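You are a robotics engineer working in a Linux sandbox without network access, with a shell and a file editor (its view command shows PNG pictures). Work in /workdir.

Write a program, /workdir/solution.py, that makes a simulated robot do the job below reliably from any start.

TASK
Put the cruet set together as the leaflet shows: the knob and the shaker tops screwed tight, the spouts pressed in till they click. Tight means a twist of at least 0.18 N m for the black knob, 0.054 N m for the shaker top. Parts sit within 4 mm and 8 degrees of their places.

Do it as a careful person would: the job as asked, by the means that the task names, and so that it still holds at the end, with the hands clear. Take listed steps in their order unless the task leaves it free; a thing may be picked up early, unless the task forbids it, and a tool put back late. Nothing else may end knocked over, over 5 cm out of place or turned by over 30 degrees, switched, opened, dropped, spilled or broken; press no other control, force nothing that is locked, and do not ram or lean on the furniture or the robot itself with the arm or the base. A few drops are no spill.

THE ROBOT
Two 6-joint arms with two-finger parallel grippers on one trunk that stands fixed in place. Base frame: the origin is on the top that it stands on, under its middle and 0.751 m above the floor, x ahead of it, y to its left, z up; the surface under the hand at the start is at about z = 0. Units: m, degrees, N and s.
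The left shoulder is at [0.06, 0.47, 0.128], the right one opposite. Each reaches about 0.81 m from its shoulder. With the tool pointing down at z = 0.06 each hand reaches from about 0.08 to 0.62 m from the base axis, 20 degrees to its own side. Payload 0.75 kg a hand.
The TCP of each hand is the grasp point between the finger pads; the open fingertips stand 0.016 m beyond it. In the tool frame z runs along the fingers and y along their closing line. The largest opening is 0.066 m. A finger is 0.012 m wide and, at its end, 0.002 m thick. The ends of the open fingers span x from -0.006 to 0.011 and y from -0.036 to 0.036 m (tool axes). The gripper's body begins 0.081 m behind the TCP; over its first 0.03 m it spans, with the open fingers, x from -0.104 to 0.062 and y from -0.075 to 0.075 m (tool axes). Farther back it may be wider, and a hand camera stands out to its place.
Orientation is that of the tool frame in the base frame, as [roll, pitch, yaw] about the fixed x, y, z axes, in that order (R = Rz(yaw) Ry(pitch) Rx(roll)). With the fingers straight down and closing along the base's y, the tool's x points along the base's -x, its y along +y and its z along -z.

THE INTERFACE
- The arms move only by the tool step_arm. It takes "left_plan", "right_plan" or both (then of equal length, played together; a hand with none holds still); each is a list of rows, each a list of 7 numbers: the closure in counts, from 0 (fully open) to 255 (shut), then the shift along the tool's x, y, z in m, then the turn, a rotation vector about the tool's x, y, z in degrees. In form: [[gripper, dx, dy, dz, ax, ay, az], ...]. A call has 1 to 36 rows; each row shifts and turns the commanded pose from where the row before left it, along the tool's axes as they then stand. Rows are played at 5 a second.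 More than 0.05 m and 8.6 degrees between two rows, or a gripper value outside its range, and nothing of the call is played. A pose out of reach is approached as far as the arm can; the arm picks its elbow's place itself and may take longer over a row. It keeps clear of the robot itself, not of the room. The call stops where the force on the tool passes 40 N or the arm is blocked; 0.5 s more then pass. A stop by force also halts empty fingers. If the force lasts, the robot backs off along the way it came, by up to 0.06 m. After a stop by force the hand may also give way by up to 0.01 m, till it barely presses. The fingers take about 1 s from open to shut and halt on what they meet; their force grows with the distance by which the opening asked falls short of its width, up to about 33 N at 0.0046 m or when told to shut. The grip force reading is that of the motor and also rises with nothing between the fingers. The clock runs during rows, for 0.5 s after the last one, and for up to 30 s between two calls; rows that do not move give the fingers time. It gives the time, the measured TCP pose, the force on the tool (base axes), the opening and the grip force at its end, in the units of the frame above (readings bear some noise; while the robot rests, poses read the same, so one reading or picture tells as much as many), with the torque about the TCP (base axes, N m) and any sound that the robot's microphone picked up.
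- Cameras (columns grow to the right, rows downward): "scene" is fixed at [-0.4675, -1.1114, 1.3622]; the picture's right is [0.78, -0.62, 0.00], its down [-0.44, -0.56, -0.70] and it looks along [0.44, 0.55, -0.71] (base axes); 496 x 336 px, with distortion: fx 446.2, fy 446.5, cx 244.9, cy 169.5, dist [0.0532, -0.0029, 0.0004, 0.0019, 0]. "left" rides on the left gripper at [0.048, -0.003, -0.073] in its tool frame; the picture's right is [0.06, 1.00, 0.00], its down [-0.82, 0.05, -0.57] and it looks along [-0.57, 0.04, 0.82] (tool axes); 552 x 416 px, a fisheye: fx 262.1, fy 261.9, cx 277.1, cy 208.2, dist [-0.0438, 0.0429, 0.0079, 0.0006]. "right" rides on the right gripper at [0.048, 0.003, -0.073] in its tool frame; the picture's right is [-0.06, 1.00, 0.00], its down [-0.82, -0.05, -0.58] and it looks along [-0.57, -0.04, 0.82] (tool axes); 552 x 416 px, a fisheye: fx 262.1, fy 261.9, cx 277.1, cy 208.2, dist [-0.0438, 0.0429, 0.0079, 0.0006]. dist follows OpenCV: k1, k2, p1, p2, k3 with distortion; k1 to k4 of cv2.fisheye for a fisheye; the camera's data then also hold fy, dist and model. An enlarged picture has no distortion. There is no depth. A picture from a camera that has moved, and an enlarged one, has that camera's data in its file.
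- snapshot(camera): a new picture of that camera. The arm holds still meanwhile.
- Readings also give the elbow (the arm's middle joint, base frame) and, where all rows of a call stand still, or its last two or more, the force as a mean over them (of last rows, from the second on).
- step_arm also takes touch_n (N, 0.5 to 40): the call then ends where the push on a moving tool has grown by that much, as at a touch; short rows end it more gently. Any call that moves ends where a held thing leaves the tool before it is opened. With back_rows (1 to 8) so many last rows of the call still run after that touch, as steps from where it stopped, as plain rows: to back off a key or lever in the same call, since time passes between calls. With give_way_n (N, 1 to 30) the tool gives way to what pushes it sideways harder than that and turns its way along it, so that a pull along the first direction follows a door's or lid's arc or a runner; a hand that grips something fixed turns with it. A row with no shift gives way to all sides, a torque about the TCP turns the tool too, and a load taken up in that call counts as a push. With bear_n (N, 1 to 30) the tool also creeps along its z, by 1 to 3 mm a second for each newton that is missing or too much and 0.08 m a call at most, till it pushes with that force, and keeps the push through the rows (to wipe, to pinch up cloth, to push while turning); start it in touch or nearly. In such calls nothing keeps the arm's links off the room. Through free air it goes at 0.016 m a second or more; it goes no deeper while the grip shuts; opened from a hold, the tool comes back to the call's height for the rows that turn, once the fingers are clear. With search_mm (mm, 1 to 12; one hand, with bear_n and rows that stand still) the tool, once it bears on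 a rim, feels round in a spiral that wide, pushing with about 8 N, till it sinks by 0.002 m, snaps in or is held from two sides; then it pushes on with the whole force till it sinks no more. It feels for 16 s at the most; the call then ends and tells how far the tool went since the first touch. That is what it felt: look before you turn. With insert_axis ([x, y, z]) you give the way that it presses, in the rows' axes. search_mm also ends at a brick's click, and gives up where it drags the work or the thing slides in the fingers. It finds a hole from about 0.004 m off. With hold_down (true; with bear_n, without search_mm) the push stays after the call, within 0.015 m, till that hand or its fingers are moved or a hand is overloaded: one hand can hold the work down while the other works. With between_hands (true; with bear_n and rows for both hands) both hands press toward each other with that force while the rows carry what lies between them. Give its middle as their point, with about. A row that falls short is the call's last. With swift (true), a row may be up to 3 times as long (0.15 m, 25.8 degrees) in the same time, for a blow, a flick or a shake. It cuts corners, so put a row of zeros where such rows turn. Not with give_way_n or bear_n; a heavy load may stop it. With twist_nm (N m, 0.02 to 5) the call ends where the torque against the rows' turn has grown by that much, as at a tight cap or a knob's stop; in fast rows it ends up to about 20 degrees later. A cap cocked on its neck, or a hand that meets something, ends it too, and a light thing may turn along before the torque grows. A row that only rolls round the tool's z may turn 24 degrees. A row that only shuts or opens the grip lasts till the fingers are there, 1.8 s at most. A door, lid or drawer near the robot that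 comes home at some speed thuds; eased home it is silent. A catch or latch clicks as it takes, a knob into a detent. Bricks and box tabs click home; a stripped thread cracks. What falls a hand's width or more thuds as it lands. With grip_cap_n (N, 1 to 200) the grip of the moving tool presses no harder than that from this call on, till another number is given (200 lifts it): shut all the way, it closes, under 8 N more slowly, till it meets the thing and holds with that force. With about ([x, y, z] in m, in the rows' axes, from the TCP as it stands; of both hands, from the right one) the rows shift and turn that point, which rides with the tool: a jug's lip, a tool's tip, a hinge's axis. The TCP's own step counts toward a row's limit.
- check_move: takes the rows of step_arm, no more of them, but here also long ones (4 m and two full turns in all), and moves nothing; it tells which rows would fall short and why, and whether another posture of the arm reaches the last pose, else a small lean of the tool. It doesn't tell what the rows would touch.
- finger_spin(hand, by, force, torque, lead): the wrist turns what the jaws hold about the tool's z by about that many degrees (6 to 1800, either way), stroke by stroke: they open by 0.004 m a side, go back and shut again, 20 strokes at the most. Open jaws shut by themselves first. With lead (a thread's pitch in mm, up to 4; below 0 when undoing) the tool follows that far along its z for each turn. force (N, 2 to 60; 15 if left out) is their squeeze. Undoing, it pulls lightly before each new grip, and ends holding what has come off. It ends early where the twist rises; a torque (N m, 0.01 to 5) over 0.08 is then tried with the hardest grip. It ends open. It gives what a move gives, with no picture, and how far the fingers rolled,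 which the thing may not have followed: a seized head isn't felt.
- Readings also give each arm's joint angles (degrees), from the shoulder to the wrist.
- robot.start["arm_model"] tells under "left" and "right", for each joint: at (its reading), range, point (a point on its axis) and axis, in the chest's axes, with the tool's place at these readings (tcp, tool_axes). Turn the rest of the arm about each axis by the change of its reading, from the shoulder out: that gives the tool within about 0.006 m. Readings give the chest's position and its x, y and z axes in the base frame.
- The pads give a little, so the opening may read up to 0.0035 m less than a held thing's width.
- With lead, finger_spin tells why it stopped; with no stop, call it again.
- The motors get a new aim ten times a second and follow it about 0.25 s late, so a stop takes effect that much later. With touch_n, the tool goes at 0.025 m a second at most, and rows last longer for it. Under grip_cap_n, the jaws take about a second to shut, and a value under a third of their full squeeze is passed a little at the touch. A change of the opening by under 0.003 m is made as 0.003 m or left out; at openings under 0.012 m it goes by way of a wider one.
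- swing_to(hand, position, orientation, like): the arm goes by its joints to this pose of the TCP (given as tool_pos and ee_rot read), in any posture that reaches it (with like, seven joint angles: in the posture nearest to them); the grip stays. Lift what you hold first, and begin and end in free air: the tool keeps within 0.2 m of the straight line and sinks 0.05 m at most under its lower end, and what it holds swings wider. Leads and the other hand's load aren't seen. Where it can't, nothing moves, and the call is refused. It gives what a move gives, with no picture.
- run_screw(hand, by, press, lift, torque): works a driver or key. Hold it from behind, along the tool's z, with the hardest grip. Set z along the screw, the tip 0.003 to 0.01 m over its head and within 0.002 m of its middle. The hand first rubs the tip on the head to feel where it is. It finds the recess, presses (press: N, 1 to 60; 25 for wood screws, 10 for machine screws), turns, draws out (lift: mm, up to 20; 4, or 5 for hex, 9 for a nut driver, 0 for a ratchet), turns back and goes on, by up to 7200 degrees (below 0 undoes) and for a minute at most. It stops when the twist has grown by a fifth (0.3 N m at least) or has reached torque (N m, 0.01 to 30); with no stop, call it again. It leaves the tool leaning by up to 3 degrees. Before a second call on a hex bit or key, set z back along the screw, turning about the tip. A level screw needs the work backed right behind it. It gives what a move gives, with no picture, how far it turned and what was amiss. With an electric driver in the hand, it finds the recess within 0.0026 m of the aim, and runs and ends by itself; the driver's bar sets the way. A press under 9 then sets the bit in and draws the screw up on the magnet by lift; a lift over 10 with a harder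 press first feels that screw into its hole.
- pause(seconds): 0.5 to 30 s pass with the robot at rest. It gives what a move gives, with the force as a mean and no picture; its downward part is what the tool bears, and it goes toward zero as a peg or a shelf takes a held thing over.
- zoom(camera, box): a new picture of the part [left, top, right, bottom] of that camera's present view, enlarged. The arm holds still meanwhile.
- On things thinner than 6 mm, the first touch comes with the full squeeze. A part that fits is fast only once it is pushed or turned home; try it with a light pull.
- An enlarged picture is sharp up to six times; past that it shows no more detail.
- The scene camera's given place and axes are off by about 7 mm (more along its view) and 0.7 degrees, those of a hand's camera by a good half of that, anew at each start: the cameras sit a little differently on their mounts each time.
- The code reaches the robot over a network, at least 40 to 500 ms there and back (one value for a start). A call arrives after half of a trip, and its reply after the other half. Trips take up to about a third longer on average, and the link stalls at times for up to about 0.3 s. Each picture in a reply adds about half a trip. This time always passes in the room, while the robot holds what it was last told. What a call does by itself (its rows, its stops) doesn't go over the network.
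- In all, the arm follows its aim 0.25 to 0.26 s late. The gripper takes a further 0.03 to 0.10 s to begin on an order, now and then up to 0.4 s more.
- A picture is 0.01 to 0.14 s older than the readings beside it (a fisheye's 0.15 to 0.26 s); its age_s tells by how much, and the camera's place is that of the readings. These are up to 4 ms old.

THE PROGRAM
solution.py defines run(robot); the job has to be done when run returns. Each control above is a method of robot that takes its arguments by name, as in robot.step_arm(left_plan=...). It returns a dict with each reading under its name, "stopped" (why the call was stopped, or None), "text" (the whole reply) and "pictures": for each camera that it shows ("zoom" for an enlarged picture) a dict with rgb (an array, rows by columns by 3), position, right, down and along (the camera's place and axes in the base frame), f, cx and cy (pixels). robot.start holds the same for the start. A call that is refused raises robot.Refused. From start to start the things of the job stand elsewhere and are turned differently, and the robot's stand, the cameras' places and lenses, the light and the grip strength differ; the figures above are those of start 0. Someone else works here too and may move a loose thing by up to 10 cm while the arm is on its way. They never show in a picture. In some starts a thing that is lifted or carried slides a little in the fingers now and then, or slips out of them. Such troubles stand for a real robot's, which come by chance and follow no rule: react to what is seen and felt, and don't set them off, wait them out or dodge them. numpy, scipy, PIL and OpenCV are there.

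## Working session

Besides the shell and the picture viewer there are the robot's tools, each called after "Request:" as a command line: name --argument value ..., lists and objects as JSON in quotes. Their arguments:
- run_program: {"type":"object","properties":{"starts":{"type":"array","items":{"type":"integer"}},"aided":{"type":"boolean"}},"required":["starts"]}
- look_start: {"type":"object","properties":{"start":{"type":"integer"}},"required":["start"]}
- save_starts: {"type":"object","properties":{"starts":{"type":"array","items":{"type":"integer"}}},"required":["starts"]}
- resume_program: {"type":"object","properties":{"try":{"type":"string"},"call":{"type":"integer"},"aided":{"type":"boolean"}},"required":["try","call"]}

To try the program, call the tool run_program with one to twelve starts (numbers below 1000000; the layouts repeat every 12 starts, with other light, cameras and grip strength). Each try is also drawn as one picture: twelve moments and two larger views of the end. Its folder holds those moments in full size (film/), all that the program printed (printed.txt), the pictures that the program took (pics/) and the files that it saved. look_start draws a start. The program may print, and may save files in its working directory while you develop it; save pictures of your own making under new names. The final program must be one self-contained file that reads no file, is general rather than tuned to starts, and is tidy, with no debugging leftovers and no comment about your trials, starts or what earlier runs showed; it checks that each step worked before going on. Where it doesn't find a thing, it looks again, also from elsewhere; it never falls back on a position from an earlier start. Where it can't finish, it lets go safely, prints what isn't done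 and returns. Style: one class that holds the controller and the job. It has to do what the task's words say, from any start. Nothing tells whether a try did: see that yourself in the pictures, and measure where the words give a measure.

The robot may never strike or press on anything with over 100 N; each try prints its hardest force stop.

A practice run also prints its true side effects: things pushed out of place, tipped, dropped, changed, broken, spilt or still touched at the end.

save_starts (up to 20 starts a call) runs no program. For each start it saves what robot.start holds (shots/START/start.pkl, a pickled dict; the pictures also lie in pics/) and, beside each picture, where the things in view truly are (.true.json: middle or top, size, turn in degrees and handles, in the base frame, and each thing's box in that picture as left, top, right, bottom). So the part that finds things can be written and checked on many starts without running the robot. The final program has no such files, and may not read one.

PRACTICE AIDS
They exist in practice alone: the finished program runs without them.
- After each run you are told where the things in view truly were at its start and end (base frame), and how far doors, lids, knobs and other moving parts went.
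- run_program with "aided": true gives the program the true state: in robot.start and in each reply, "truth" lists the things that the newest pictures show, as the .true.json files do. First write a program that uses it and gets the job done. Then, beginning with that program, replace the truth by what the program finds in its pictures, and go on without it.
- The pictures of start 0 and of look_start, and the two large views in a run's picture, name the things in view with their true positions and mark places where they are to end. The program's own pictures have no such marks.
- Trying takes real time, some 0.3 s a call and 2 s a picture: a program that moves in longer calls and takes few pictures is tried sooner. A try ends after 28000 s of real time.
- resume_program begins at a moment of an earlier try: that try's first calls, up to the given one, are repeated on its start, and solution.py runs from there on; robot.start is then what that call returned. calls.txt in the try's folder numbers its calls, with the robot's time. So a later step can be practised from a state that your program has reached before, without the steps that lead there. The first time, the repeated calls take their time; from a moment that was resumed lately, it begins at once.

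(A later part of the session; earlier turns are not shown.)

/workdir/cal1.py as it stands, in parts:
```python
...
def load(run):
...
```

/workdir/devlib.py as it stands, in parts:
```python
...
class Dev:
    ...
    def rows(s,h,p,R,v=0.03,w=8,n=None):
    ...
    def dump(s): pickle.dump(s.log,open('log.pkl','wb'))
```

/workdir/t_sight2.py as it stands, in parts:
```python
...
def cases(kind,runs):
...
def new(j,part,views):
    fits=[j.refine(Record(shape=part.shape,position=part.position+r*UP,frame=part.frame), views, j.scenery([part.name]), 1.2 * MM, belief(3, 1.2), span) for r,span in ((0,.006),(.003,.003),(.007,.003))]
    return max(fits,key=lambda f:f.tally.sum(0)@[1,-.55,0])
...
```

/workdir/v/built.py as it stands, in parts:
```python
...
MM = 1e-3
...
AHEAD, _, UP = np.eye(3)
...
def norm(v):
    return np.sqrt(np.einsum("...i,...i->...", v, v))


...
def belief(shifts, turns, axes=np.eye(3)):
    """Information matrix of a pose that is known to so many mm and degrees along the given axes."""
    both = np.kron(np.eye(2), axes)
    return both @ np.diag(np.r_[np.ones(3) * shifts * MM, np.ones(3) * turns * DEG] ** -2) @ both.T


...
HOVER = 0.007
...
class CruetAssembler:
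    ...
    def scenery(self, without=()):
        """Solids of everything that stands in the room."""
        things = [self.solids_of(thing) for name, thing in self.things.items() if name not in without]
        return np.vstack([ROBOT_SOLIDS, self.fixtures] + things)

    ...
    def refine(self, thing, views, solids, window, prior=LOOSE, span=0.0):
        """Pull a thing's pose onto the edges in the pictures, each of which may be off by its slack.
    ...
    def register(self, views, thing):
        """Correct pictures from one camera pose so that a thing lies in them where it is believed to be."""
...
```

```bash
cd /workdir; cat > t_sight3.py <<'EOF'
from t_sight2 import *
def fits(j,part,views):
    return [j.refine(Record(shape=part.shape,position=part.position+r*UP,frame=part.frame), views, j.scenery([part.name]), 1.2 * MM, belief(3, 1.2), span) for r,span in ((0,.006),(.003,.003),(.007,.003))]
out={}
for kind in sys.argv[1:]:
  for tag,j,V,seat,part,d in cases(kind,['057','060']):
    if kind=='rack': part.position=part.position+2*HOVER*UP
    groups=[]
    for v in V:
        if groups and norm(groups[-1][0].centre-v.centre)<1e-3: groups[-1].append(v)
        else: groups.append([v])
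    views=sum((j.register(g,seat.carrier) for g in groups),[])
    if not views: continue
    p0=part.position.copy(); rows=[]
    for dz in (1,-1,-3):
        part.position=p0+dz*MM*UP
        rows.append([((f.position-p0)[2]/MM,f.support,f.tally.sum(0)@[1,-.55,0]) for f in fits(j,part,views)])
    out[kind,tag]=np.array(rows)
pickle.dump(out,open('v/s3_%s.pkl'%sys.argv[1],'wb'))
EOF
time (python3 t_sight3.py lid collar spout knob dipper rack stem > v/a.txt 2>&1 &  python3 t_sight3.py oil vinegar salt pepper sugar pot liner > v/b.txt 2>&1; wait); tail -3 v/a.txt v/b.txt; python3 - <<'EOF'
import pickle,numpy as np,collections
np.set_printoptions(precision=1,suppress=True)
O={**pickle.load(open('/workdir/v/s3_lid.pkl','rb')),**pickle.load(open('/workdir/v/s3_oil.pkl','rb'))}
C=collections.Counter()
for (k,t),r in O.items():
    C[k]+=1
    old=r[:,0]; new=r[np.arange(3),(r[:,:,2]+[1.5,0,0]).argmax(1)]
    if abs(old[:,0]-new[:,0]).max()>1: print(k,t,'old',old[:,0],100*old[:,1],'new',new[:,0],100*new[:,1],new[:,2]-old[:,2])
print(C)
EOF
```

```text
lid 060_start86:1067 old [ 5.1  5.1 -1.2] [70.8 70.9 55.4] new [5.1 5.1 5.1] [70.8 70.9 69.3] [ 0.   0.  14.4]
lid 060_start88:1189 old [ 4.2  4.1 -0.7] [70.8 70.7 51.9] new [4.2 4.1 4.2] [70.8 70.7 70.3] [ 0.  0. 19.]
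spout 057_start78:683 old [-0.1 -0.1 -0.2] [60.  60.3 58.6] new [1.7 0.6 0.6] [64.3 65.9 66. ] [ 6.6  9.8 12.5]
spout 060_start84:538 old [ 6.5  6.3 -8.3] [72.4 61.6 30.1] new [6.5 6.5 6.5] [72.4 72.8 72.4] [ 0.  14.8 67.7]
knob 057_start78:451 old [5.5 5.5 2.2] [80.  80.  39.6] new [5.6 5.5 5.6] [80.5 80.  80.5] [ 1.5  0.  39.1]
knob 057_start81:226 old [4.5 4.5 3.4] [77.3 76.9 60.8] new [4.5 4.5 4.5] [77.3 76.9 79.2] [ 0.  0. 14.]
knob 060_start90:390 old [5.6 5.6 3.6] [79.2 79.3 60.7] new [5.6 5.6 5.7] [79.2 79.3 78.9] [ 0.   0.  31.4]
rack 057_start83:179 old [-0.6 -0.5 -0.9] [50.9 50.9 51.2] new [1.6 2.  1.6] [52.8 52.3 52.8] [19.2 13.4 15.9]
rack 060_start89:212 old [-3.6 -3.6 -3.7] [48.6 48.5 48.6] new [-3.6 -3.6 -2.4] [48.6 48.5 57.9] [ 0.   0.  73.5]
stem 057_start74:274 old [3.9 3.9 0.9] [83.8 83.7 69.1] new [3.9 3.9 3.9] [83.8 83.7 83.8] [ 0.   0.  13.7]
oil 057_start73:451 old [ 5.6  5.6 -0.2] [65.5 65.4 46.7] new [5.6 5.6 5.6] [65.5 65.4 64.3] [ 0.  0. 22.]
oil 060_start95:480 old [ 1.5 -2.1 -2.1] [50.8 49.5 52.1] new [ 1.5  2.  -2.1] [52.  53.  52.1] [2.6 8.1 0. ]
vinegar 057_start77:456 old [0.8 0.9 0.9] [70.6 84.6 83.5] new [2.2 0.9 0.9] [81.7 84.6 83.5] [13.3  0.   0. ]
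vinegar 057_start80:544 old [3.2 2.1 2.1] [62.  60.6 60.8] new [3.2 3.4 3.4] [62.  62.6 62.9] [0.  2.4 2.5]
Counter({'spout': 48, 'rack': 25, 'oil': 25, 'lid': 24, 'collar': 24, 'knob': 24, 'stem': 24, 'vinegar': 24, 'salt': 24, 'pepper': 24, 'sugar': 24, 'dipper': 23, 'pot': 23, 'liner': 23})
real	1m27.784s
user	2m44.601s
sys	0m2.420s
tail: option used in invalid context -- 3
```

```bash
cd /workdir && ls && wc -l src/*.py && cat mk.sh
```

```text
__pycache__
cal1.py
cam.py
conv.py
dev.py
dev2.py
devlib.py
dry.py
dry2.py
dumplog.py
e1.py
e2.py
e3.py
e4.py
e5.py
e6.py
e7.py
ed.py
ends.py
f.sh
final_v1.py
final_v2.py
fitq.py
kin.py
lagfit.py
lib.py
lint.py
lo.sh
mk.sh
mkres.py
mksv.py
mont.py
mt.py
pics
pm.py
rect.py
runs
sfm.py
shots
sm.sh
solution.py
src
src_bak1
src_bak10
src_bak2
src_bak3
src_bak4
src_bak5
src_bak6
src_bak7
src_bak8
src_bak9
src_old
st_insp.py
start0
sv
t1.py
t_105.py
t_116.py
t_116b.py
t_116c.py
t_116d.py
t_122.py
t_122b.py
t_122c.py
t_a.py
t_att.py
t_b.py
t_balls.py
t_c.py
t_cal.py
t_cal2.py
t_cal3.py
t_cal4.py
t_cg.py
t_cg2.py
t_col.py
t_dim.py
t_dip.py
t_dry.py
t_dry1.py
t_fit.py
t_fit2.py
t_flip.py
t_g.py
t_inv.py
t_inv0.py
t_k.py
t_knob.py
t_l.py
t_lin.py
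t_m.py
t_map.py
t_map2.py
t_map3.py
t_o2.py
t_opt.py
t_opt2.py
t_ortho.py
t_pep.py
t_pep2.py
t_pep3.py
t_plan.py
t_prof.py
t_r.py
t_s2.py
t_self.py
t_shots.py
t_sight.py
t_sight2.py
t_sight3.py
t_sp.py
t_st.py
t_st2.py
t_stat.py
t_stat2.py
t_survey.py
t_tight.py
t_top.py
t_tr.py
t_v.py
t_votes.py
t_x.py
tr.py
tri.py
v
x1.py
x2.py
x3.py
x4.py
x5.py
xf.py
xl.py
xp.py
xq.py
xr.py
xt.py
   197 src/a_head.py
   120 src/a_world.py
   347 src/a_x_shapes.py
   459 src/b_motion.py
   144 src/c_calib.py
   249 src/c_vision.py
   244 src/c_where.py
    77 src/d_survey.py
   118 src/e_grasp.py
   453 src/f_handle.py
   117 src/g_screw.py
   219 src/h_job.py
     4 src/z_run.py
  2748 total
#!/bin/bash
# mk.sh [experiment.py] [checkpoint]
cd /workdir; cat src/[a-y]*.py dev.py $1 > solution.py
if [ -n "$2" ]; then realpath $2 > resume.txt; else rm -f resume.txt; fi
python3 -m py_compile solution.py
```

```bash
cd /workdir && cat src/f_handle.py
```

```text
    # ------------------------------------------------------------------ looking closely

    def nearest_first(self, point):
        return sorted(self.arms, key=lambda arm: norm(point - arm.shoulder))

    def close_view(self, centre, radius, solids, worth):
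        """An enlarged picture of a place from the direction of most worth, in a list that is empty if there is none."""
        points = centre + 0.5 * min(radius, 0.03) * np.vstack([heading(np.arange(5) * 0.4 * np.pi), UP])
        for arm in self.nearest_first(centre):
            if not arm.held and self.go_and_see(arm, points, worth, solids, 0.12 + radius):
                return [self.zoom(arm, centre, radius)]
        return []

    @staticmethod
    def from_a_new_side(views, centre, rise):
        """The worth of lines of sight: best at the given rise and square to those of the pictures so far."""
        sides = [unit((view.centre - centre)[:2]) for view in views]
        return lambda sights: -6 * (sights[:, 2] - rise) ** 2 - 2 * sum(dot(unit(sights[:, :2]), side) ** 2 for side in sides)

    def set_on_ground(self, thing):
        """Make a thing's pose agree with its resting on what lies under it."""
        if thing.frame[2, 2] > np.cos(4 * DEG if thing.shape.turned else 1.5 * DEG):
            self.shift_thing(thing, np.zeros(3), turn_onto(thing.frame[:, 2], UP), middle_of(thing))
        if thing.shape.turned:
            gap = distance_to(self.scenery([thing.name]), thing.position + thing.shape.hull @ thing.frame.T, 0.02).min()
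            thing.position = thing.position - UP * gap * (abs(gap) < 0.004)

    @staticmethod
    def shift_thing(thing, shift, rotation, pivot):
        thing.position, thing.frame = pivot + shift + rotation @ (thing.position - pivot), rotation @ thing.frame

    def turn_over(self, thing):
        self.shift_thing(thing, np.zeros(3), turn(np.pi * thing.frame[:, 0]), middle_of(thing))

    def inspect(self, thing):
        """Look at a thing from two sides or more and note exactly how it lies; tells whether it is there."""
        shape, centre, solids, views = thing.shape, middle_of(thing), self.scenery([thing.name]), []
        frames = LOOSE_ATTITUDES if shape.turned else turn_about(2, np.arange(-12, 13, 2) * DEG) @ thing.frame
        radius, reversible = shape.reach + 0.012, shape.name in ("stem", "collar")
        for _ in range(2):
            views += self.close_view(centre, radius, solids, self.from_a_new_side(views, centre, 0.6))
        fit = self.fit_near(shape, centre, views, solids, frames, 0.011)
        if fit is None or fit.merit < 0.2 and fit.support < 0.5:
            return False
        if not self.convinces(fit) or shape.turned and not reversible and (fit.lead < 12 or fit.support < 0.62):
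            end = unit(fit.frame[:, 2] * np.sign(fit.frame[2, 2] + 0.5) + 0.7 * UP)
            views += self.close_view(middle_of(fit), radius, solids, lambda sights: 4 * sights @ end)
            fit = self.fit_near(shape, middle_of(fit), views, solids, frames, 0.008)
        if fit is None or not self.convinces(fit):
            return False
        thing.position, thing.frame = fit.position, fit.frame
        if reversible and thing.frame[2, 2] < 0:
            self.turn_over(thing)
        if shape.turned:
            thing.frame = frame_along(thing.frame[:, 2])
        self.set_on_ground(thing)
        return True

    def locate(self, name):
        """A loose thing with its present pose; it is searched for if it is not where it was."""
        thing, arms = self.things.get(name), self.arms
        if thing and not any(self.inspect(thing) for _ in range(1 if thing.shape.turned else 2)):
            arms = self.nearest_first(self.things.pop(name).position)
        self.search_for([name], arms)
        if name not in self.things:
            raise Setback("the %s is nowhere to be seen" % name)
        return self.things[name]

    def locate_set(self):
        """Measure again where the stand is; all that is on it counts as one thing meanwhile."""
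        riders = [name for name in self.to_do()[:1] if self.fitted and self.is_put_in(self.things.get(name))]
        parts = {name: self.things.pop(name) for name in ["stand"] + self.fitted + riders}
        base = parts.get("rack", parts["stand"])
        origin, attitude = base.position, base.frame
        solids = np.vstack([self.solids_of(part) for part in parts.values()])
        solids = placed_solids(solids, -origin @ attitude, attitude.T)
        SHAPES["set"] = finish_shape(Record(**{**vars(base.shape), "name": "set", "solids": solids}))
        self.things["set"] = Record(name="set", shape=SHAPES["set"], position=origin, frame=attitude)
        try:
            found = self.locate("set")
        finally:
            self.things.pop("set", None)
            self.things.update(parts)
        shift, twist = (found.position - origin) * [1, 1, 0], turn_vector(found.frame @ attitude.T) * UP
        trust = 0.4 if norm(shift) < 0.004 and norm(twist) < 1.2 * DEG else 1
        for part in parts.values():
            self.shift_thing(part, trust * shift, turn(trust * twist), origin)

    # ------------------------------------------------------------------ picking up and setting down

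    def steer(self, arm, position, frame, tolerance, step=0.008, point=np.zeros(3)):
        """Move straight to a pose in free air, and correct until a point of the tool is where it should be."""
        for _ in range(4):
            self.move_straight(arm, position, frame, step)
            origin, attitude = self.pose(arm)
            if norm((origin + attitude @ point - position - frame @ point) * [1, 1, 0.6]) < tolerance:
                return

    @staticmethod
    def grasp_pose(thing, grasp, back=0.0):
        frame = thing.frame @ grasp.frame
        return thing.position + thing.frame @ grasp.position - back * frame[:, 2], frame

    def look_again(self, arm, thing, prior, span):
        """Correct a thing's pose by one enlarged picture from the hand that is at it."""
        view = self.zoom(arm, middle_of(thing), thing.shape.reach + 0.01)
        view.slack = scatter(0.35)
        seen = self.refine(thing, [view], self.scenery([thing.name]), 1.5 * MM, prior, span)
        if seen.support < 0.45:
            raise Setback("the %s is not where it was" % thing.name)
        thing.position, thing.frame = seen.position, seen.frame
        if holder := self.holder_of(thing):
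            self.hold(holder, thing)

    def reach_for(self, thing, grasp, back, prior):
        """Bring the open fingers round a thing, from some way back."""
        arm = grasp.arm
        self.travel(arm, inverse(arm, *self.grasp_pose(thing, grasp, back))[0])
        self.set_opening(arm, grasp.width + 2 * grasp.play)
        self.look_again(arm, thing, prior, 0.007)
        self.steer(arm, *self.grasp_pose(thing, grasp, 0.7 * grasp.retreat), 1.5 * MM)
        self.steer(arm, *self.grasp_pose(thing, grasp), 1.6 * MM)

    def grip(self, thing, grasp, force):
        """Shut the fingers; that centres the thing between them."""
        arm = grasp.arm
        arm.grasp = grasp
        self.set_opening(arm, 0, grip_cap_n=force)
        if not -4.5 * MM < arm.opening - grasp.width < 2.5 * MM or arm.opening < 2 * MM:
            raise Setback("the %s was not gripped properly" % thing.name)
        position, frame = self.pose(arm)
        contact, across = thing.position + grasp.height * thing.frame[:, 2], frame[:, 1]
        axis = thing.frame[:, 2] - across * (thing.frame[:, 2] @ across)
        self.shift_thing(thing, across * ((position - contact) @ across), turn_onto(thing.frame[:, 2], axis), contact)
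        self.hold(arm, thing)

    def pick(self, thing, grasp):
        """Take a thing and lift it clear."""
        arm = grasp.arm
        self.reach_for(thing, grasp, grasp.retreat, belief((2.5, 2.5, 1), 0.7))
        self.grip(thing, grasp, GRIP_FORCE if thing.shape.turned else HARD_GRIP)
        self.lift_out(arm, 0.025)
        self.check_grip(arm)

    def lift_out(self, arm, least):
        """Raise the held thing straight up, by so much at least and right out of its seat if it is in there."""
        thing = arm.held.thing
        if thing.name in STEPS and STEPS[thing.name].carrier in ("stand", *self.fitted):
            seat = self.seat_of(thing.name)
            if norm((thing.position - seat.position)[:2]) < 0.012:
                least = max(least, seat.depth + 2 * HOVER - self.height_over(arm, seat))
        if least > 0:
            self.move_straight(arm, self.pose(arm)[0] + least * UP, step=0.007, free=False)

    def hand_over(self, giver, seconds):
        """Pass the held thing to the other hand, which takes it with one of the given grasps; tells whether one fits."""
        thing = giver.held.thing
        plan = self.plan_handover(thing, self.present_grasp(giver), seconds)
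        if plan is None:
            return False
        self.travel(giver, plan.posture, step=0.026)
        self.check_grip(giver)
        self.reach_for(thing, plan.grasp, plan.grasp.retreat + STANDOFF, belief(2.5, 0.7))
        self.grip(thing, plan.grasp, GRIP_FORCE)
        self.release(giver, STANDOFF)
        self.rest(giver)
        self.check_grip(giver.other)
        return True

    def room_round(self, thing, rooms=(AMPLE, NARROW, TIGHT)):
        """The first of the rooms with which a thing can be gripped, or None."""
        return next((room for room in rooms if any(self.rank_grasps(arm, thing, room=room) for arm in self.arms)), None)

    def first_grasp(self, thing, goal=None, rise=0.0):
        """The best grasp that serves for taking a thing to a goal, else one from which the other hand can take it over."""
        def best(*purpose):
            grasps = [grasp for arm in self.arms for grasp in self.rank_grasps(arm, thing, *purpose, room=room)[:8]]
            return sorted(grasps, key=lambda grasp: -grasp.merit)

        room = self.room_round(thing)
        if not room:
            raise Setback("there is no way to grip the %s" % thing.name)
        choices = best(goal, rise)[:1]
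        if goal and thing.shape.turned and not (choices and choices[0].merit > 0.6):
            firsts = best()
            seconds = {arm.name: self.rank_grasps(arm.other, thing, goal, rise, room=None)[:24] for arm in self.arms}
            for first in firsts:
                if self.plan_handover(thing, first, seconds[first.arm.name]):
                    return first
        return (choices or best())[0]

    def loose_things(self, apart_from):
        return [self.things[name] for name in self.to_do() if name in self.things and self.things[name] is not apart_from]

    def in_the_way(self, thing):
        """The loose things that lean on a large one, or the fewest neighbours without which a thing could be gripped."""
        solids, middle = self.solids_of(thing), middle_of(thing)
        others = self.loose_things(thing)
        others.sort(key=lambda other: 0.1 * norm(middle_of(other) - middle) - self.overlap(other, solids))
        if not thing.shape.turned and (leaning := [other for other in others if self.overlap(other, solids) > -0.002]):
            return leaning
        for group in [()] + [(other,) for other in others[:4]] + list(itertools.combinations(others[:3], 2)):
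            for other in group:
                del self.things[other.name]
            room = self.room_round(thing, (NARROW,))
            self.things.update({other.name: other for other in group})
            if room:
                return group
        return ()

    def set_aside(self, things):
        """Move those of the things that can be gripped to free places; tells whether there were any."""
        things = [thing for thing in things if thing.shape.turned and self.room_round(thing)]
        for thing in things:
            thing = self.locate(thing.name)
            self.pick(thing, self.first_grasp(thing))
            self.park(self.holder_of(thing))
        return bool(things)

    def fetch(self, thing, goal, rise):
        """Get a thing into a hand that can lower it to a goal, passing it between the hands if need be; returns that arm."""
        if not self.holder_of(thing):
            self.pick(thing, self.first_grasp(thing, goal, rise))
        for _ in range(4):
            arm = self.holder_of(thing)
            if self.plan_release(arm, goal, rise) is not None:
                return arm
            if not (thing.shape.turned and (self.hand_over(arm, self.rank_grasps(arm.other, thing, goal, rise, room=None)[:24])
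                                            or self.hand_over(arm, self.rank_grasps(arm.other, thing, room=None)[:60]))):
                break
        self.park(self.holder_of(thing))
        raise Setback("the %s cannot be put in place as it was held" % thing.name)

    @staticmethod
    def has_load(arm):
        return arm.held and arm.opening > max(arm.grasp.width - 5 * MM, 2 * MM)

    def spin_seen(self, thing, view, solids):
        """The attitude of a thing that may have turned about its own axis between the fingers."""
        angles = np.arange(-100, 101, 2) * DEG
        frames = thing.frame @ turn_about(2, angles)
        votes = [self.edge_votes(Record(shape=thing.shape, position=thing.position, frame=frame), view, solids, 0.004)[0].max()
                 for frame in frames]
        return frames[np.argmax((np.array(votes) + 1) * (1 + 0.2 * np.exp(-abs(angles) / (15 * DEG))))]

    def slid_fits(self, thing, view, solids, tool):
        """Fits of a held thing at the poses to which it may have slid or swivelled between the pads."""
        frames, middle = turn(np.outer(np.arange(-36, 37, 3) * DEG, tool[:, 1])) @ thing.frame, middle_of(thing)
        for along in np.linspace(-1, 1, 7) * min(0.6 * thing.shape.reach, 0.027):
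            for guess in self.search(thing.shape, middle + along * thing.frame[:, 2], [view], frames, 0.01, solids, (-1, 1), 2):
                guess.position -= tool[:, 1] * ((middle_of(guess) - middle) @ tool[:, 1])
                yield self.refine(guess, [view], solids, 2 * MM, belief((5, 0.6, 5), (0.6, 5, 0.6), tool), 0.003)

    def check_grip(self, arm):
        """See whether the held thing is still in the fingers, and how it sits there."""
        thing, tool = arm.held.thing, self.pose(arm)[1]
        view = self.zoom(arm, middle_of(thing), thing.shape.reach + 0.016)
        if not self.has_load(arm):
            raise Setback("the %s has slipped out of the fingers" % thing.name)
        view.slack, solids = scatter(0.35), self.scenery([thing.name])
        if not thing.shape.turned:
            thing.frame = self.spin_seen(thing, view, solids)
        fit = self.refine(thing, [view], solids, 1.5 * MM, belief((1.5, 0.6, 1.5), (0.6, 1.5, 1.5), tool), 0.004)
        if fit.support < (0.7 if thing.shape.turned else 0.55):
            slid = max(self.slid_fits(thing, view, solids, tool), key=lambda slid: slid.tally[0] @ [1, -0.45, 0])
            fit = slid if slid.support > max(fit.support + 0.03 + 4 / slid.tally[0, 1], 0.55) else fit
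        if fit.support < 0.3 and thing.shape.turned:
            raise Setback("the %s does not sit well in the fingers" % thing.name)
        thing.position, thing.frame = fit.position, fit.frame
        self.hold(arm, thing)

    @staticmethod
    def tool_for(arm, position, frame):
        """The TCP pose that puts the held thing at a pose."""
        attitude = frame @ arm.held.frame.T
        return position - attitude @ arm.held.position, attitude

    def release(self, arm, standoff=0.0):
        """Let go, and back the fingers away from the thing."""
        arm.held = None
        self.set_opening(arm, arm.grasp.width + 2 * RELEASE_PLAY)
        position, frame = self.pose(arm)
        self.move_straight(arm, position - (arm.grasp.retreat + standoff) * frame[:, 2], frame, 0.008)

    def carry(self, arm, position, frame):
        """Bring the held thing to a pose, the last part of the way from above; it may shift in the fingers meanwhile."""
        for _ in range(3):
            tool, attitude = self.tool_for(arm, position, frame)
            above, slack = inverse(arm, tool + np.array([[0.018], [0.009], [0]]) * UP, np.array([attitude] * 3))
            if slack.max() < -3 * DEG:
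                raise Setback("the %s is out of reach of its place as it is held" % arm.held.thing.name)
            goal = above[np.argmax(slack > min(0, slack.max() - DEG))]
            self.travel(arm, goal, 0.02, 0.026 if arm.held.thing.shape.turned else 0.018)
            self.check_grip(arm)
            if norm(turn_vector(self.tool_for(arm, position, frame)[1] @ attitude.T)) < 6 * DEG:
                break
        self.move_straight(arm, *self.tool_for(arm, position, frame), 0.008)

    def set_down(self, arm, position, frame):
        thing = arm.held.thing
        self.carry(arm, position + 0.012 * UP, frame)
        self.move_straight(arm, *self.tool_for(arm, position - MM * UP, frame), 0.003, free=False)
        self.release(arm)
        thing.position = np.r_[thing.position[:2], position[2]]
        thing.frame = turn_onto(thing.frame[:, 2], frame[:, 2]) @ thing.frame

    def park(self, arm):
        """Set the held thing down on a free patch of a board, upright if the grasp allows."""
        thing, shape = arm.held.thing, arm.held.thing.shape
        solids = self.scenery([thing.name])
        spots = np.vstack([self.things[name].position + self.random.uniform((-0.1, -0.085, 0.01), (0.1, 0.085, 0.01), (60, 3))
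                           @ self.things[name].frame.T for name in BOARDS])
        room = distance_to(solids[solids[:, 2] > 0.008], spots + 0.01 * UP, 0.1) - 0.15 * norm(spots - arm.shoulder)
        for lying, spot in itertools.product((False, True)[:1 + shape.turned], spots[np.argsort(-room)[:12]]):
            yaw = self.random.uniform(0, 2 * np.pi)
            frame = frame_along(heading(yaw)) if lying else turn_about(2, yaw)
            position = spot - frame @ shape.middle * [1, 1, 0] - UP * (shape.hull @ frame[2]).min()
            frame = self.plan_release(arm, Record(position=position, frame=frame), 0.02)
            raised = Record(shape=shape, position=position + 0.006 * UP, frame=frame)
            if frame is not None and self.overlap(raised, solids) < -0.004:
                return self.set_down(arm, position, frame)
        self.put_down_here(arm)

    def put_down_here(self, arm):
        """Lower the held thing straight down until it or the hand is about to touch, and let go."""
        position, frame = self.pose(arm)
        path, slack = inverse(arm, position - np.arange(0, position[2], 0.003)[:, None] * UP, frame)
        clear = (self.clearance(arm, path, self.moving_balls(arm), self.obstacles(arm)) > 0) & (slack > -3 * DEG)
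        self.follow(arm, path[:np.argmin(np.r_[clear, False]) + 1], free=False)
        self.release(arm)

    # ------------------------------------------------------------------ putting parts in place

    def register(self, views, thing):
        """Correct pictures from one camera pose so that a thing lies in them where it is believed to be."""
        views[0].slack = scatter(2.2)
        fit = self.refine(thing, views[:1], self.scenery([thing.name]), 1.2 * MM, belief(0.01, 0.01))
        if fit.support < 0.3 or fit.tally[0, 1] < 8:
            return []
        for view in views:
            view.centre, view.slack = view.centre - fit.shifts[0][0], fit.shifts[0][1] + scatter(0.1)
        return views

    def sight_in(self, arm, seat):
        """Measure where the held part hangs against its seat, from two sides."""
        part, views = arm.held.thing, []
        mouth = seat.position + seat.depth * seat.frame[:, 2]
        if part.name == "rack":
            mouth = mouth + RACK_PLATE * UP
        points = np.vstack([mouth + 0.012 * heading(np.arange(6) * np.pi / 3) + height * UP for height in (-0.004, 0.022)])
        solids = self.scenery([part.name, seat.carrier.name])
        for camera in [arm] * part.shape.turned + [arm.other] * 3:
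            worth = self.from_a_new_side(views, mouth, 0.3 * part.shape.turned)
            if camera is not arm and not self.go_and_see(camera, points, worth, solids, 0.2):
                break
            pictures = [self.zoom(camera, mouth + 0.005 * UP, 0.036)]
            if part.shape.reach > 0.03 and camera is not arm:
                pictures.append(self.zoom(camera, middle_of(part), part.shape.reach + 0.008))
            views += self.register(pictures, seat.carrier)
            if views:
                fit = self.refine(part, views, self.scenery([part.name]), 1.2 * MM, belief(3, 1.2), 0.006)
                if fit.support < 0.64 and part.shape.turned and camera is not arm:
                    wide = self.refine(part, views, self.scenery([part.name]), 2 * MM, belief(9, 3), 0.016)
                    fit = wide if wide.support > fit.support + 0.04 else fit
                lever = np.hstack([np.eye(3), skew(middle_of(fit) - mouth)])[:2]
                exact = np.linalg.eigvalsh(lever @ fit.spread @ lever.T).max() < (0.65 * MM) ** 2
                if exact and camera is not arm and fit.support > (0.53 if part.shape.turned else 0.4):
                    self.shift_thing(part, np.zeros(3), fit.frame @ part.frame.T, self.pose(arm)[0])
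                    self.hold(arm, part)
                    seat.position = seat.position + part.position - fit.position
                    return
        raise Setback("the %s cannot be seen over its place" % part.name)

    def line_up(self, arm, name):
        """Bring the held part exactly over its seat; returns the seat, turned as the part is."""
        seat = self.seat_of(name)
        seat.frame = self.plan_release(arm, seat, seat.depth + HOVER)
        rise = seat.depth + (HOVER if arm.held.thing.shape.turned else 3 * HOVER)
        self.carry(arm, seat.position + rise * UP, seat.frame)
        self.sight_in(arm, seat)
        self.steer(arm, *self.tool_for(arm, seat.position + (seat.depth + 0.004) * UP, seat.frame), MM, point=arm.held.position)
        return seat

    @staticmethod
    def height_over(arm, seat):
        return (arm.held.thing.position - seat.position) @ seat.frame[:, 2]

    def lower(self, arm, seat, height, step):
        """Lower the held part to a height over its seat; returns by how much it falls short."""
        self.move_straight(arm, *self.tool_for(arm, seat.position + height * seat.frame[:, 2], seat.frame), step, free=False)
        return self.height_over(arm, seat) - height

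    def circle(self, arm, seat, height, radius):
        """Rub the held part once round a small circle while aiming at a height over its seat."""
        position, frame = self.tool_for(arm, seat.position + height * seat.frame[:, 2], seat.frame)
        around = np.vstack([heading(self.random.uniform(0, 2 * np.pi) + np.arange(10) * np.pi / 4), np.zeros(3)]) * radius
        self.follow(arm, inverse(arm, position + around, frame)[0], free=False)

    def square_up(self, arm, seat, height):
        """Turn the held part to match its seat again; it may have turned between the pads on its way down the rod."""
        part = arm.held.thing
        position, frame = part.position, part.frame
        self.check_grip(arm)
        part.position, part.frame = position, turn(turn_vector(part.frame @ frame.T) * UP) @ frame
        self.hold(arm, part)
        self.lower(arm, seat, height, 0.004)

    def feed(self, arm, seat, goal, enough=0.0):
        """Lower the held part to a height over its seat in short steps, and rub it round where it catches above enough."""
        part = arm.held.thing
        while (height := self.height_over(arm, seat)) > goal + 2 * MM:
            stride = 0.009 if height > seat.depth - 0.02 else 0.014
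            caught = self.lower(arm, seat, max(height - stride, goal - 2.5 * MM), 0.004) > 2.2 * MM
            height = self.height_over(arm, seat)
            for radius, deeper in RUBS:
                if caught and height > goal + 2 * MM:
                    self.circle(arm, seat, height - deeper, radius)
                    caught = self.height_over(arm, seat) > max(height - 2.2 * MM, goal + 2 * MM)
            if caught and self.height_over(arm, seat) > max(goal + 2 * MM, enough):
                raise Setback("the %s does not go into its place" % part.name)
            if caught:
                return
            if height < seat.depth - 2 * MM:
                offset = part.position - seat.position
                seat.position += 0.5 * (offset - seat.frame[:, 2] * (offset @ seat.frame[:, 2]))

    def press_in(self, part, seat):
        """Push a part down ever harder till it is home, clicks or cannot be pushed harder; tells whether it clicked."""
        if (arm := self.holder_of(part)) and part.shape.name == "spout" and arm.grasp.height < NOZZLE_FOOT:
            self.release(arm)
            self.see_in_seat(part)
        if not self.holder_of(part):
            grasp = self.first_grasp(part)
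            self.reach_for(part, grasp, grasp.retreat, belief(2, 1))
            self.grip(part, grasp, GRIP_FORCE)
        arm, push, clicked, spare = self.holder_of(part), 6, False, 3
        self.set_opening(arm, 0, grip_cap_n=HARD_GRIP)
        stroke = self.begin_stroke(arm)
        while push < 37 and spare and not clicked and self.reply[arm.name + "_ft_force"][2] < 32:
            height = self.height_over(arm, seat)
            stroke.position[2] = self.pose(arm)[0][2]
            self.swing(stroke, 0.0, push)
            clicked = "snap" in str(self.reply.get("heard"))
            if part.name == "liner" and self.height_over(arm, seat) > max(height - 3 * MM, MM):
                self.wring(stroke, seat, push)
            if self.height_over(arm, seat) > height - 4 * MM:
                push += 3
            spare -= part.shape.name != "spout" and self.height_over(arm, seat) < 2 * MM
        self.follow(arm, [self.joints(arm)], free=False)
        if self.height_over(arm, seat) > STARTED[part.shape.name]:
            raise Setback("the %s cannot be pressed in" % part.name)
        return clicked
```

```bash
cd /workdir && cat src/g_screw.py
```

```text
    # ------------------------------------------------------------------ screwing

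    def stroke_room(self, part, grasp):
        """For a grasp turned clockwise in steps of 5 degrees: how far it can go on turning the part from there."""
        close = Record(**{**vars(grasp), "retreat": 0.002})
        ease, positions, frames = (row[0] for row in self.ease_at(grasp.arm, part, part, 0, [close], CLOCKWISE, RELEASE_PLAY))
        q = inverse(grasp.arm, positions, frames)[0]
        good = (np.minimum(ease, np.roll(ease, -1)) > 0.3) & (abs(np.roll(q, -1, 0) - q).max(1) < 25 * DEG)
        return np.array([np.argmin(np.r_[np.roll(good, -k), False]) for k in range(len(good))]) * 5 * DEG

    def plan_strokes(self, part):
        """The grasp, at the start of its stroke, that turns a part farthest."""
        plans, thread = [], THREADS[part.shape.name]
        for arm, grasp in itertools.product(self.arms, grasp_options(part.shape)):
            if grasp.lean in thread.leans and thread.touch[0] < grasp.touch < thread.touch[1] and grasp.height > 0.006:
                grasp.arm = arm
                entry = self.ease_at(arm, part, part, 0, [grasp], CLOCKWISE, PICK_PLAY)[0][0]
                room = self.stroke_room(part, grasp) * np.isfinite(entry)
                grasp.stroke = room.max()
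                grasp.merit = min(grasp.stroke, 300 * DEG) + 40 * min(grasp.touch, 0.012) + (grasp.lean == 0) + self.whim()
                plans += [spun(grasp, CLOCKWISE[room.argmax()])] * bool(grasp.stroke > 40 * DEG)
        if not plans:
            raise Setback("there is no room to turn the %s" % part.name)
        return max(plans, key=lambda grasp: grasp.merit)

    def begin_stroke(self, arm):
        position, frame = self.pose(arm)
        arm.held.engaged = True
        return Record(arm=arm, axis=arm.held.thing.position, position=position, frame=frame, angle=0.0)

    def end_stroke(self, stroke):
        """Let go of a turned part; the hand turns back first if it cannot leave from where it is."""
        try:
            self.release(stroke.arm)
        except Setback:
            self.swing(stroke, 0.0)
            self.release(stroke.arm)

    def swing(self, stroke, angle, push=0.0, wobble=0.0):
        """Take the hand round the stroke's upright axis to a clockwise angle; returns the twist that the wrist then exerts."""
        arm, count = stroke.arm, int(abs(angle - stroke.angle) / (8 * DEG)) + 1 + 12 * bool(wobble)
        spins = turn_about(2, -np.linspace(stroke.angle, angle, count + 1)[1:])
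        axes = stroke.axis + wobble * heading(np.arange(count) * np.pi / 3)
        path = inverse(arm, axes + spins @ (stroke.position - stroke.axis), spins @ stroke.frame)[0]
        self.follow(arm, path, free=not arm.held, push=push)
        stroke.angle = angle
        return -np.dot(self.reply[arm.name + "_ft_torque"], self.pose(arm)[1][:, 2])

    def wring(self, stroke, seat, push):
        """Rock and twist a part that binds in its seat while pushing it down, and turn it back without the push."""
        arm, part = stroke.arm, stroke.arm.held.thing
        way = np.clip(self.height_over(arm, seat), 0, 0.01) * UP
        deeper = Record(name=part.name, shape=part.shape, position=part.position - way, frame=part.frame)
        room = self.stroke_room(deeper, self.present_grasp(arm))
        back = max(k for k in range(5) if room[-k] >= k * 5 * DEG) * 5 * DEG
        for move in ((-back,), (min(room[0], 40 * DEG - back), push, 2.5 * MM), (0.0,)):
            stroke.position[2] = self.pose(arm)[0][2]
            self.swing(stroke, *move)

    def tighten(self, stroke, due, limit, thread, idle):
        """Turn in short steps while pressing down, so that what is below resists; tells whether the twist is reached when due."""
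        twists, step = [0.0] * thread.readings, thread.step / 2
        self.swing(stroke, stroke.angle, thread.push)
        while stroke.angle < limit - 4 * DEG:
            twists = twists[1:] + [self.swing(stroke, min(stroke.angle + step, limit), thread.push) - idle]
            step = thread.step / (2 if twists[-1] > 0.08 and stroke.angle >= due else 1)
            if np.mean(twists) >= thread.twist and stroke.angle >= due:
                print("The %s is tight at %.2f N m." % (stroke.arm.held.thing.name, np.mean(twists)))
                return True
        return False

    def start_thread(self, arm, seat):
        """Settle the held part on its thread and give it a first turn; returns the angle."""
        part = arm.held.thing
        start = THREADS[part.shape.name].start
        for radius in SETTLING:
            self.circle(arm, seat, start - 2.5 * MM, radius)
            if self.height_over(arm, seat) < start + 0.6 * MM:
                break
        self.rest(arm.other)
        upright = Record(name=part.name, shape=part.shape, position=part.position, frame=seat.frame)
        stroke, angle = self.begin_stroke(arm), self.stroke_room(upright, self.present_grasp(arm))[0] - 5 * DEG
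        if angle > 10 * DEG:
            self.swing(stroke, angle, LIGHT_PUSH)
            self.swing(stroke, angle)
        turned = stroke.angle
        self.end_stroke(stroke)
        return turned

    def screw_tight(self, part, to_go, doubt):
        """Turn a part on its thread stroke by stroke until it is tight; the angle to its seat is known within the doubt."""
        thread, turned, idle = THREADS[part.shape.name], 0.0, [0.0]
        part.frame = np.eye(3)
        grasp = self.plan_strokes(part)
        arm = grasp.arm
        self.rest(arm.other)
        self.reach_for(part, grasp, grasp.retreat, belief(2, 0.2))
        while True:
            self.grip(part, grasp, HARD_GRIP)
            stroke, free = self.begin_stroke(arm), np.clip(to_go - doubt - 60 * DEG - turned, 0, grasp.stroke)
            for angle in np.linspace(0, free, int(np.ceil(free / (90 * DEG))) + 1)[1:]:
                idle.append(self.swing(stroke, angle, 0.4 * thread.push))
            due = to_go + doubt + thread.extra_turn - turned
            tight = free < grasp.stroke - 25 * DEG and self.tighten(stroke, due, grasp.stroke, thread, np.median(idle))
            turned += stroke.angle
            self.swing(stroke, stroke.angle)
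            if tight or turned > to_go + doubt + 900 * DEG:
                break
            arm.held, part.position, part.frame = None, np.r_[stroke.axis[:2], part.position[2]], np.eye(3)
            self.set_opening(arm, grasp.width + 2 * RELEASE_PLAY)
            self.swing(stroke, 0.0)
            self.look_again(arm, part, belief(1.5, 0.1), 0.004)
            self.steer(arm, *self.grasp_pose(part, grasp), 1.5 * MM)
        self.end_stroke(stroke)
        if not tight:
            raise Setback("the %s does not get tight" % part.name)
```

```bash
cd /workdir && cat src/h_job.py
```

```text
    # ------------------------------------------------------------------ the job

    def work_place(self, stand):
        """The roomiest pose near the work place for the stand, and the loose things that are in the way there."""
        poses = [Record(shape=stand.shape, position=WORK_PLACE + np.array([x, y, 0]) * MM, frame=np.eye(3))
                 for x, y in itertools.product(range(-10, 11, 5), range(-30, 31, 6))]
        around = self.scenery(["stand"])[1:]
        best = min(poses, key=lambda pose: max(self.overlap(pose, around), -0.012) + 0.1 * norm(pose.position - WORK_PLACE))
        solids = placed_solids(stand.shape.solids, best.position, best.frame)
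        return best, [thing for thing in self.loose_things(stand) if self.overlap(thing, solids) > -0.006]

    def starts_afresh(self):
        """Every third attempt at a step begins with empty hands."""
        return self.setbacks % 3 == 0

    def empty_hands(self, apart_from=None):
        for arm in self.arms:
            if arm.held and arm.held.thing is not apart_from:
                self.park(arm)
                self.withdraw(arm)

    def place_stand(self):
        """Bring the stand to the work place, with its front toward the robot."""
        stand = self.things.get("stand")
        self.empty_hands(None if self.starts_afresh() else stand)
        if not self.holder_of(stand):
            stand = self.locate("stand")
            if self.at_work_place(stand):
                return
        goal, in_the_way = self.work_place(stand)
        if not self.holder_of(stand):
            self.set_aside(in_the_way)
            self.set_aside(self.in_the_way(stand))
        arm = self.fetch(stand, goal, 0.02)
        self.set_down(arm, goal.position, goal.frame)
        if not self.at_work_place(self.locate("stand"), 1.5):
            raise Setback("the stand is not at the work place")

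    @staticmethod
    def at_work_place(stand, slack=1):
        errors = np.r_[(stand.position - WORK_PLACE) / MM, turn_vector(stand.frame) / DEG]
        return np.all(abs(errors) < slack * np.array([17, 35, 10, 1, 1, 8]))

    def misfit(self, name, pose, slack=1):
        """How high a part stands over its seat, or infinity if it is not upright in it, within so many times the tolerance."""
        seat = self.seat_of(name)
        offset = (pose.position - seat.position) @ seat.frame
        upright = angle_between(pose.frame[:, 2], seat.frame[:, 2]) < slack * 8 * DEG and norm(offset[:2]) < slack * 0.004
        return offset[2] if upright else np.inf

    def is_started(self, part):
        """Whether a part is so far in its seat that it would take its carrier along if it were lifted."""
        return part.shape.name in STARTED and STEPS[part.name].carrier in ("stand", *self.fitted) \
            and self.misfit(part.name, part, 2.5) < STARTED[part.shape.name]

    def is_put_in(self, part):
        """Whether a part was last known to stand in its seat, home or not."""
        return part and not self.holder_of(part) and (self.misfit(part.name, part, 2.5) < 0.012 or self.is_started(part))

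    def fit_in_seat(self, part, seat, views):
        """The best fit of a part that stands in its seat at any height."""
        solids, heights = self.scenery([part.name]), np.arange(0, STARTED.get(part.shape.name, 0) + 0.008, 0.006)
        fits = [self.refine(Record(shape=part.shape, position=seat.position + height * UP, frame=seat.frame),
                            views, solids, 1.2 * MM, belief((1, 1, 4), 2), 0.004) for height in heights]
        return max(fits, key=lambda fit: fit.tally.sum(0) @ [1, -0.55, 0])

    def see_in_seat(self, part):
        """Measure from the side how high a part stands over its seat; infinity if it is not seen upright in it."""
        name, seat, views = part.name, self.seat_of(part.name), []
        camera = max(self.arms, key=lambda arm: norm(self.pose(arm)[0] - seat.position))
        top = seat.position + (part.shape.height + np.clip(part.position[2] - seat.position[2], 0, seat.depth)) * UP
        mouth = seat.position + min(seat.depth, part.shape.height) * UP
        points, solids = np.linspace(mouth + 0.002 * UP, top + 0.002 * UP, 6), self.scenery([name, seat.carrier.name, "stand"])
        marks = [seat.carrier] * (name != "knob") + [self.things[other] for other in self.fitted[::-1]]
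        for look in range(3):
            if look and not self.go_and_see(camera, points, self.from_a_new_side(views, top, 0.3), solids, 0.2):
                camera = camera.other
            elif self.unblocked(self.preview(camera, self.joints(camera)), points, solids).mean() > 0.8:
                pictures = [self.zoom(camera, (mouth + top) / 2, max(norm(top - mouth) / 2 + 0.015, part.shape.reach, 0.036))]
                views += next(filter(None, (self.register(pictures, mark) for mark in marks)), [])
            if views:
                fit = self.fit_in_seat(part, seat, views)
                height = self.misfit(name, fit)
                shown = fit.support + min(self.tint_share(fit, views, self.scenery([name])), 0.12) > 0.6
                if shown and height > -0.005 and (height < SEATED or len(views) > 1):
                    if height < np.inf:
                        part.position, part.frame = seat.position + height * seat.frame[:, 2], seat.frame
                    return height
        return np.inf

    def find_part(self, name):
        """A part that is not yet fitted, and how high it stands over its seat if it has been put in already."""
        part = self.things.get(name)
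        if self.holder_of(part):
            return part, np.inf
        if not part and self.setbacks:
            seat = self.seat_of(name)
            part = Record(name=name, shape=shape_of(name), position=seat.position, frame=seat.frame)
        if self.is_put_in(part) and (height := self.see_in_seat(part)) < np.inf:
            self.things[name] = part
            return part, height
        part = self.locate(name)
        height = self.misfit(name, part, 2.5 if self.is_started(part) else 1)
        if height == np.inf and self.set_aside(self.in_the_way(part)):
            part = self.locate(name)
        return part, height

    def put_in(self, part):
        """Fetch a part and lower it into its seat as far as it goes without force; returns that seat and the height over it."""
        kind, seat = part.shape.name, self.seat_of(part.name)
        arm = self.fetch(part, seat, seat.depth + HOVER)
        seat = self.line_up(arm, part.name)
        if kind == "rack":
            self.feed(arm, seat, 2 * HOVER)
            self.square_up(arm, seat, 1.5 * HOVER)
        if kind in THREADS:
            self.feed(arm, seat, THREADS[kind].start)
        elif kind == "spout":
            self.feed(arm, seat, STARTED[kind] - 2 * MM, seat.depth - 1.2 * MM)
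        elif kind == "liner":
            self.feed(arm, seat, STARTED[kind] - 5 * MM, seat.depth - 0.5 * MM)
        else:
            self.feed(arm, seat, 0, STARTED.get(kind, 0))
        return seat, self.height_over(arm, seat)

    def fit_part(self, name):
        """Put a part in its place, unless it is there already, make it fast and see that it sits there."""
        kind = shape_of(name).name
        home, thread = SNAPPED if kind == "spout" else SEATED, THREADS.get(kind)
        self.empty_hands(None if self.starts_afresh() and shape_of(name).turned else self.things.get(name))
        self.locate_set()
        seat, (part, height) = self.seat_of(name), self.find_part(name)
        if height > STARTED.get(kind, SEATED):
            seat, height = self.put_in(part)
        if thread and (arm := self.holder_of(part)):
            self.screw_tight(part, thread.full_turn - self.start_thread(arm, seat), 0.0)
        elif thread:
            self.screw_tight(part, *np.array([max(height, 0), 2 * MM]) * thread.full_turn / thread.start)
        elif kind in STARTED and (height > home or kind == "spout") and self.press_in(part, seat):
            home = SEATED
        if arm := self.holder_of(part):
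            self.release(arm)
        if kind == "knob":
            self.locate_set()
        if self.see_in_seat(part) > home:
            raise Setback("the %s does not sit in its place" % name)
        seat = self.seat_of(name)
        part.position, part.frame = seat.position, seat.frame
        self.fitted.append(name)

    def back_off(self, arm):
        """Draw an empty hand back along its fingers, if that gains room."""
        position, frame = self.pose(arm)
        path = self.straight_path(arm, position - 0.05 * frame[:, 2], frame, 0.008)
        gaps = self.clearance(arm, np.vstack([self.joints(arm), path]), self.moving_balls(arm), self.obstacles(arm))
        if gaps[-1] > gaps[0] + MM and gaps.min() > min(gaps[0], 0) - 2 * MM:
            self.follow(arm, path, free=False)

    def recover(self):
        """After a setback: let go of what is not held well, and bring both hands up into free air."""
        self.call("pause", seconds=1)
        for arm in self.arms:
            if arm.closure == 255 and not self.has_load(arm):
                if arm.held:
                    arm.held.thing.position[2] = 0.01
                arm.held = None
                self.set_opening(arm, max(arm.opening + 2 * RELEASE_PLAY, arm.grasp.width))
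        if all(arm.held for arm in self.arms):
            self.release(self.arms[0], STANDOFF)
        for arm in sorted(self.arms, key=lambda arm: bool(arm.held)):
            try:
                if arm.held and (arm.held.engaged or self.is_started(arm.held.thing)):
                    self.release(arm)
                elif arm.held:
                    self.lift_out(arm, 0)
                else:
                    self.back_off(arm)
                self.withdraw(arm)
            except Setback:
                continue

    def persist(self, task, *arguments):
        """Do a step, and try again from what is seen then if it goes wrong."""
        for attempt in range(ATTEMPTS):
            self.setbacks = attempt
            try:
                if attempt:
                    self.recover()
                return task(*arguments)
            except Exception as setback:
                self.report(setback)
        raise Setback("too many setbacks")

    @staticmethod
    def report(setback):
        print("Setback:", setback)

    def clear_hands(self):
        self.recover()
        self.empty_hands()
        for arm in self.arms:
            self.rest(arm)

    def to_do(self):
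        return [name for name in STEPS if name not in self.fitted]

    def assemble(self):
        try:
            self.persist(self.survey)
            self.persist(self.place_stand)
            for name in self.to_do():
                self.persist(self.fit_part, name)
        except Setback as setback:
            print("Giving up (%s). Not in place: %s." % (setback, ", ".join(self.to_do())))
        try:
            self.persist(self.clear_hands)
        except Setback:
            print("The hands could not be brought clear.")
```

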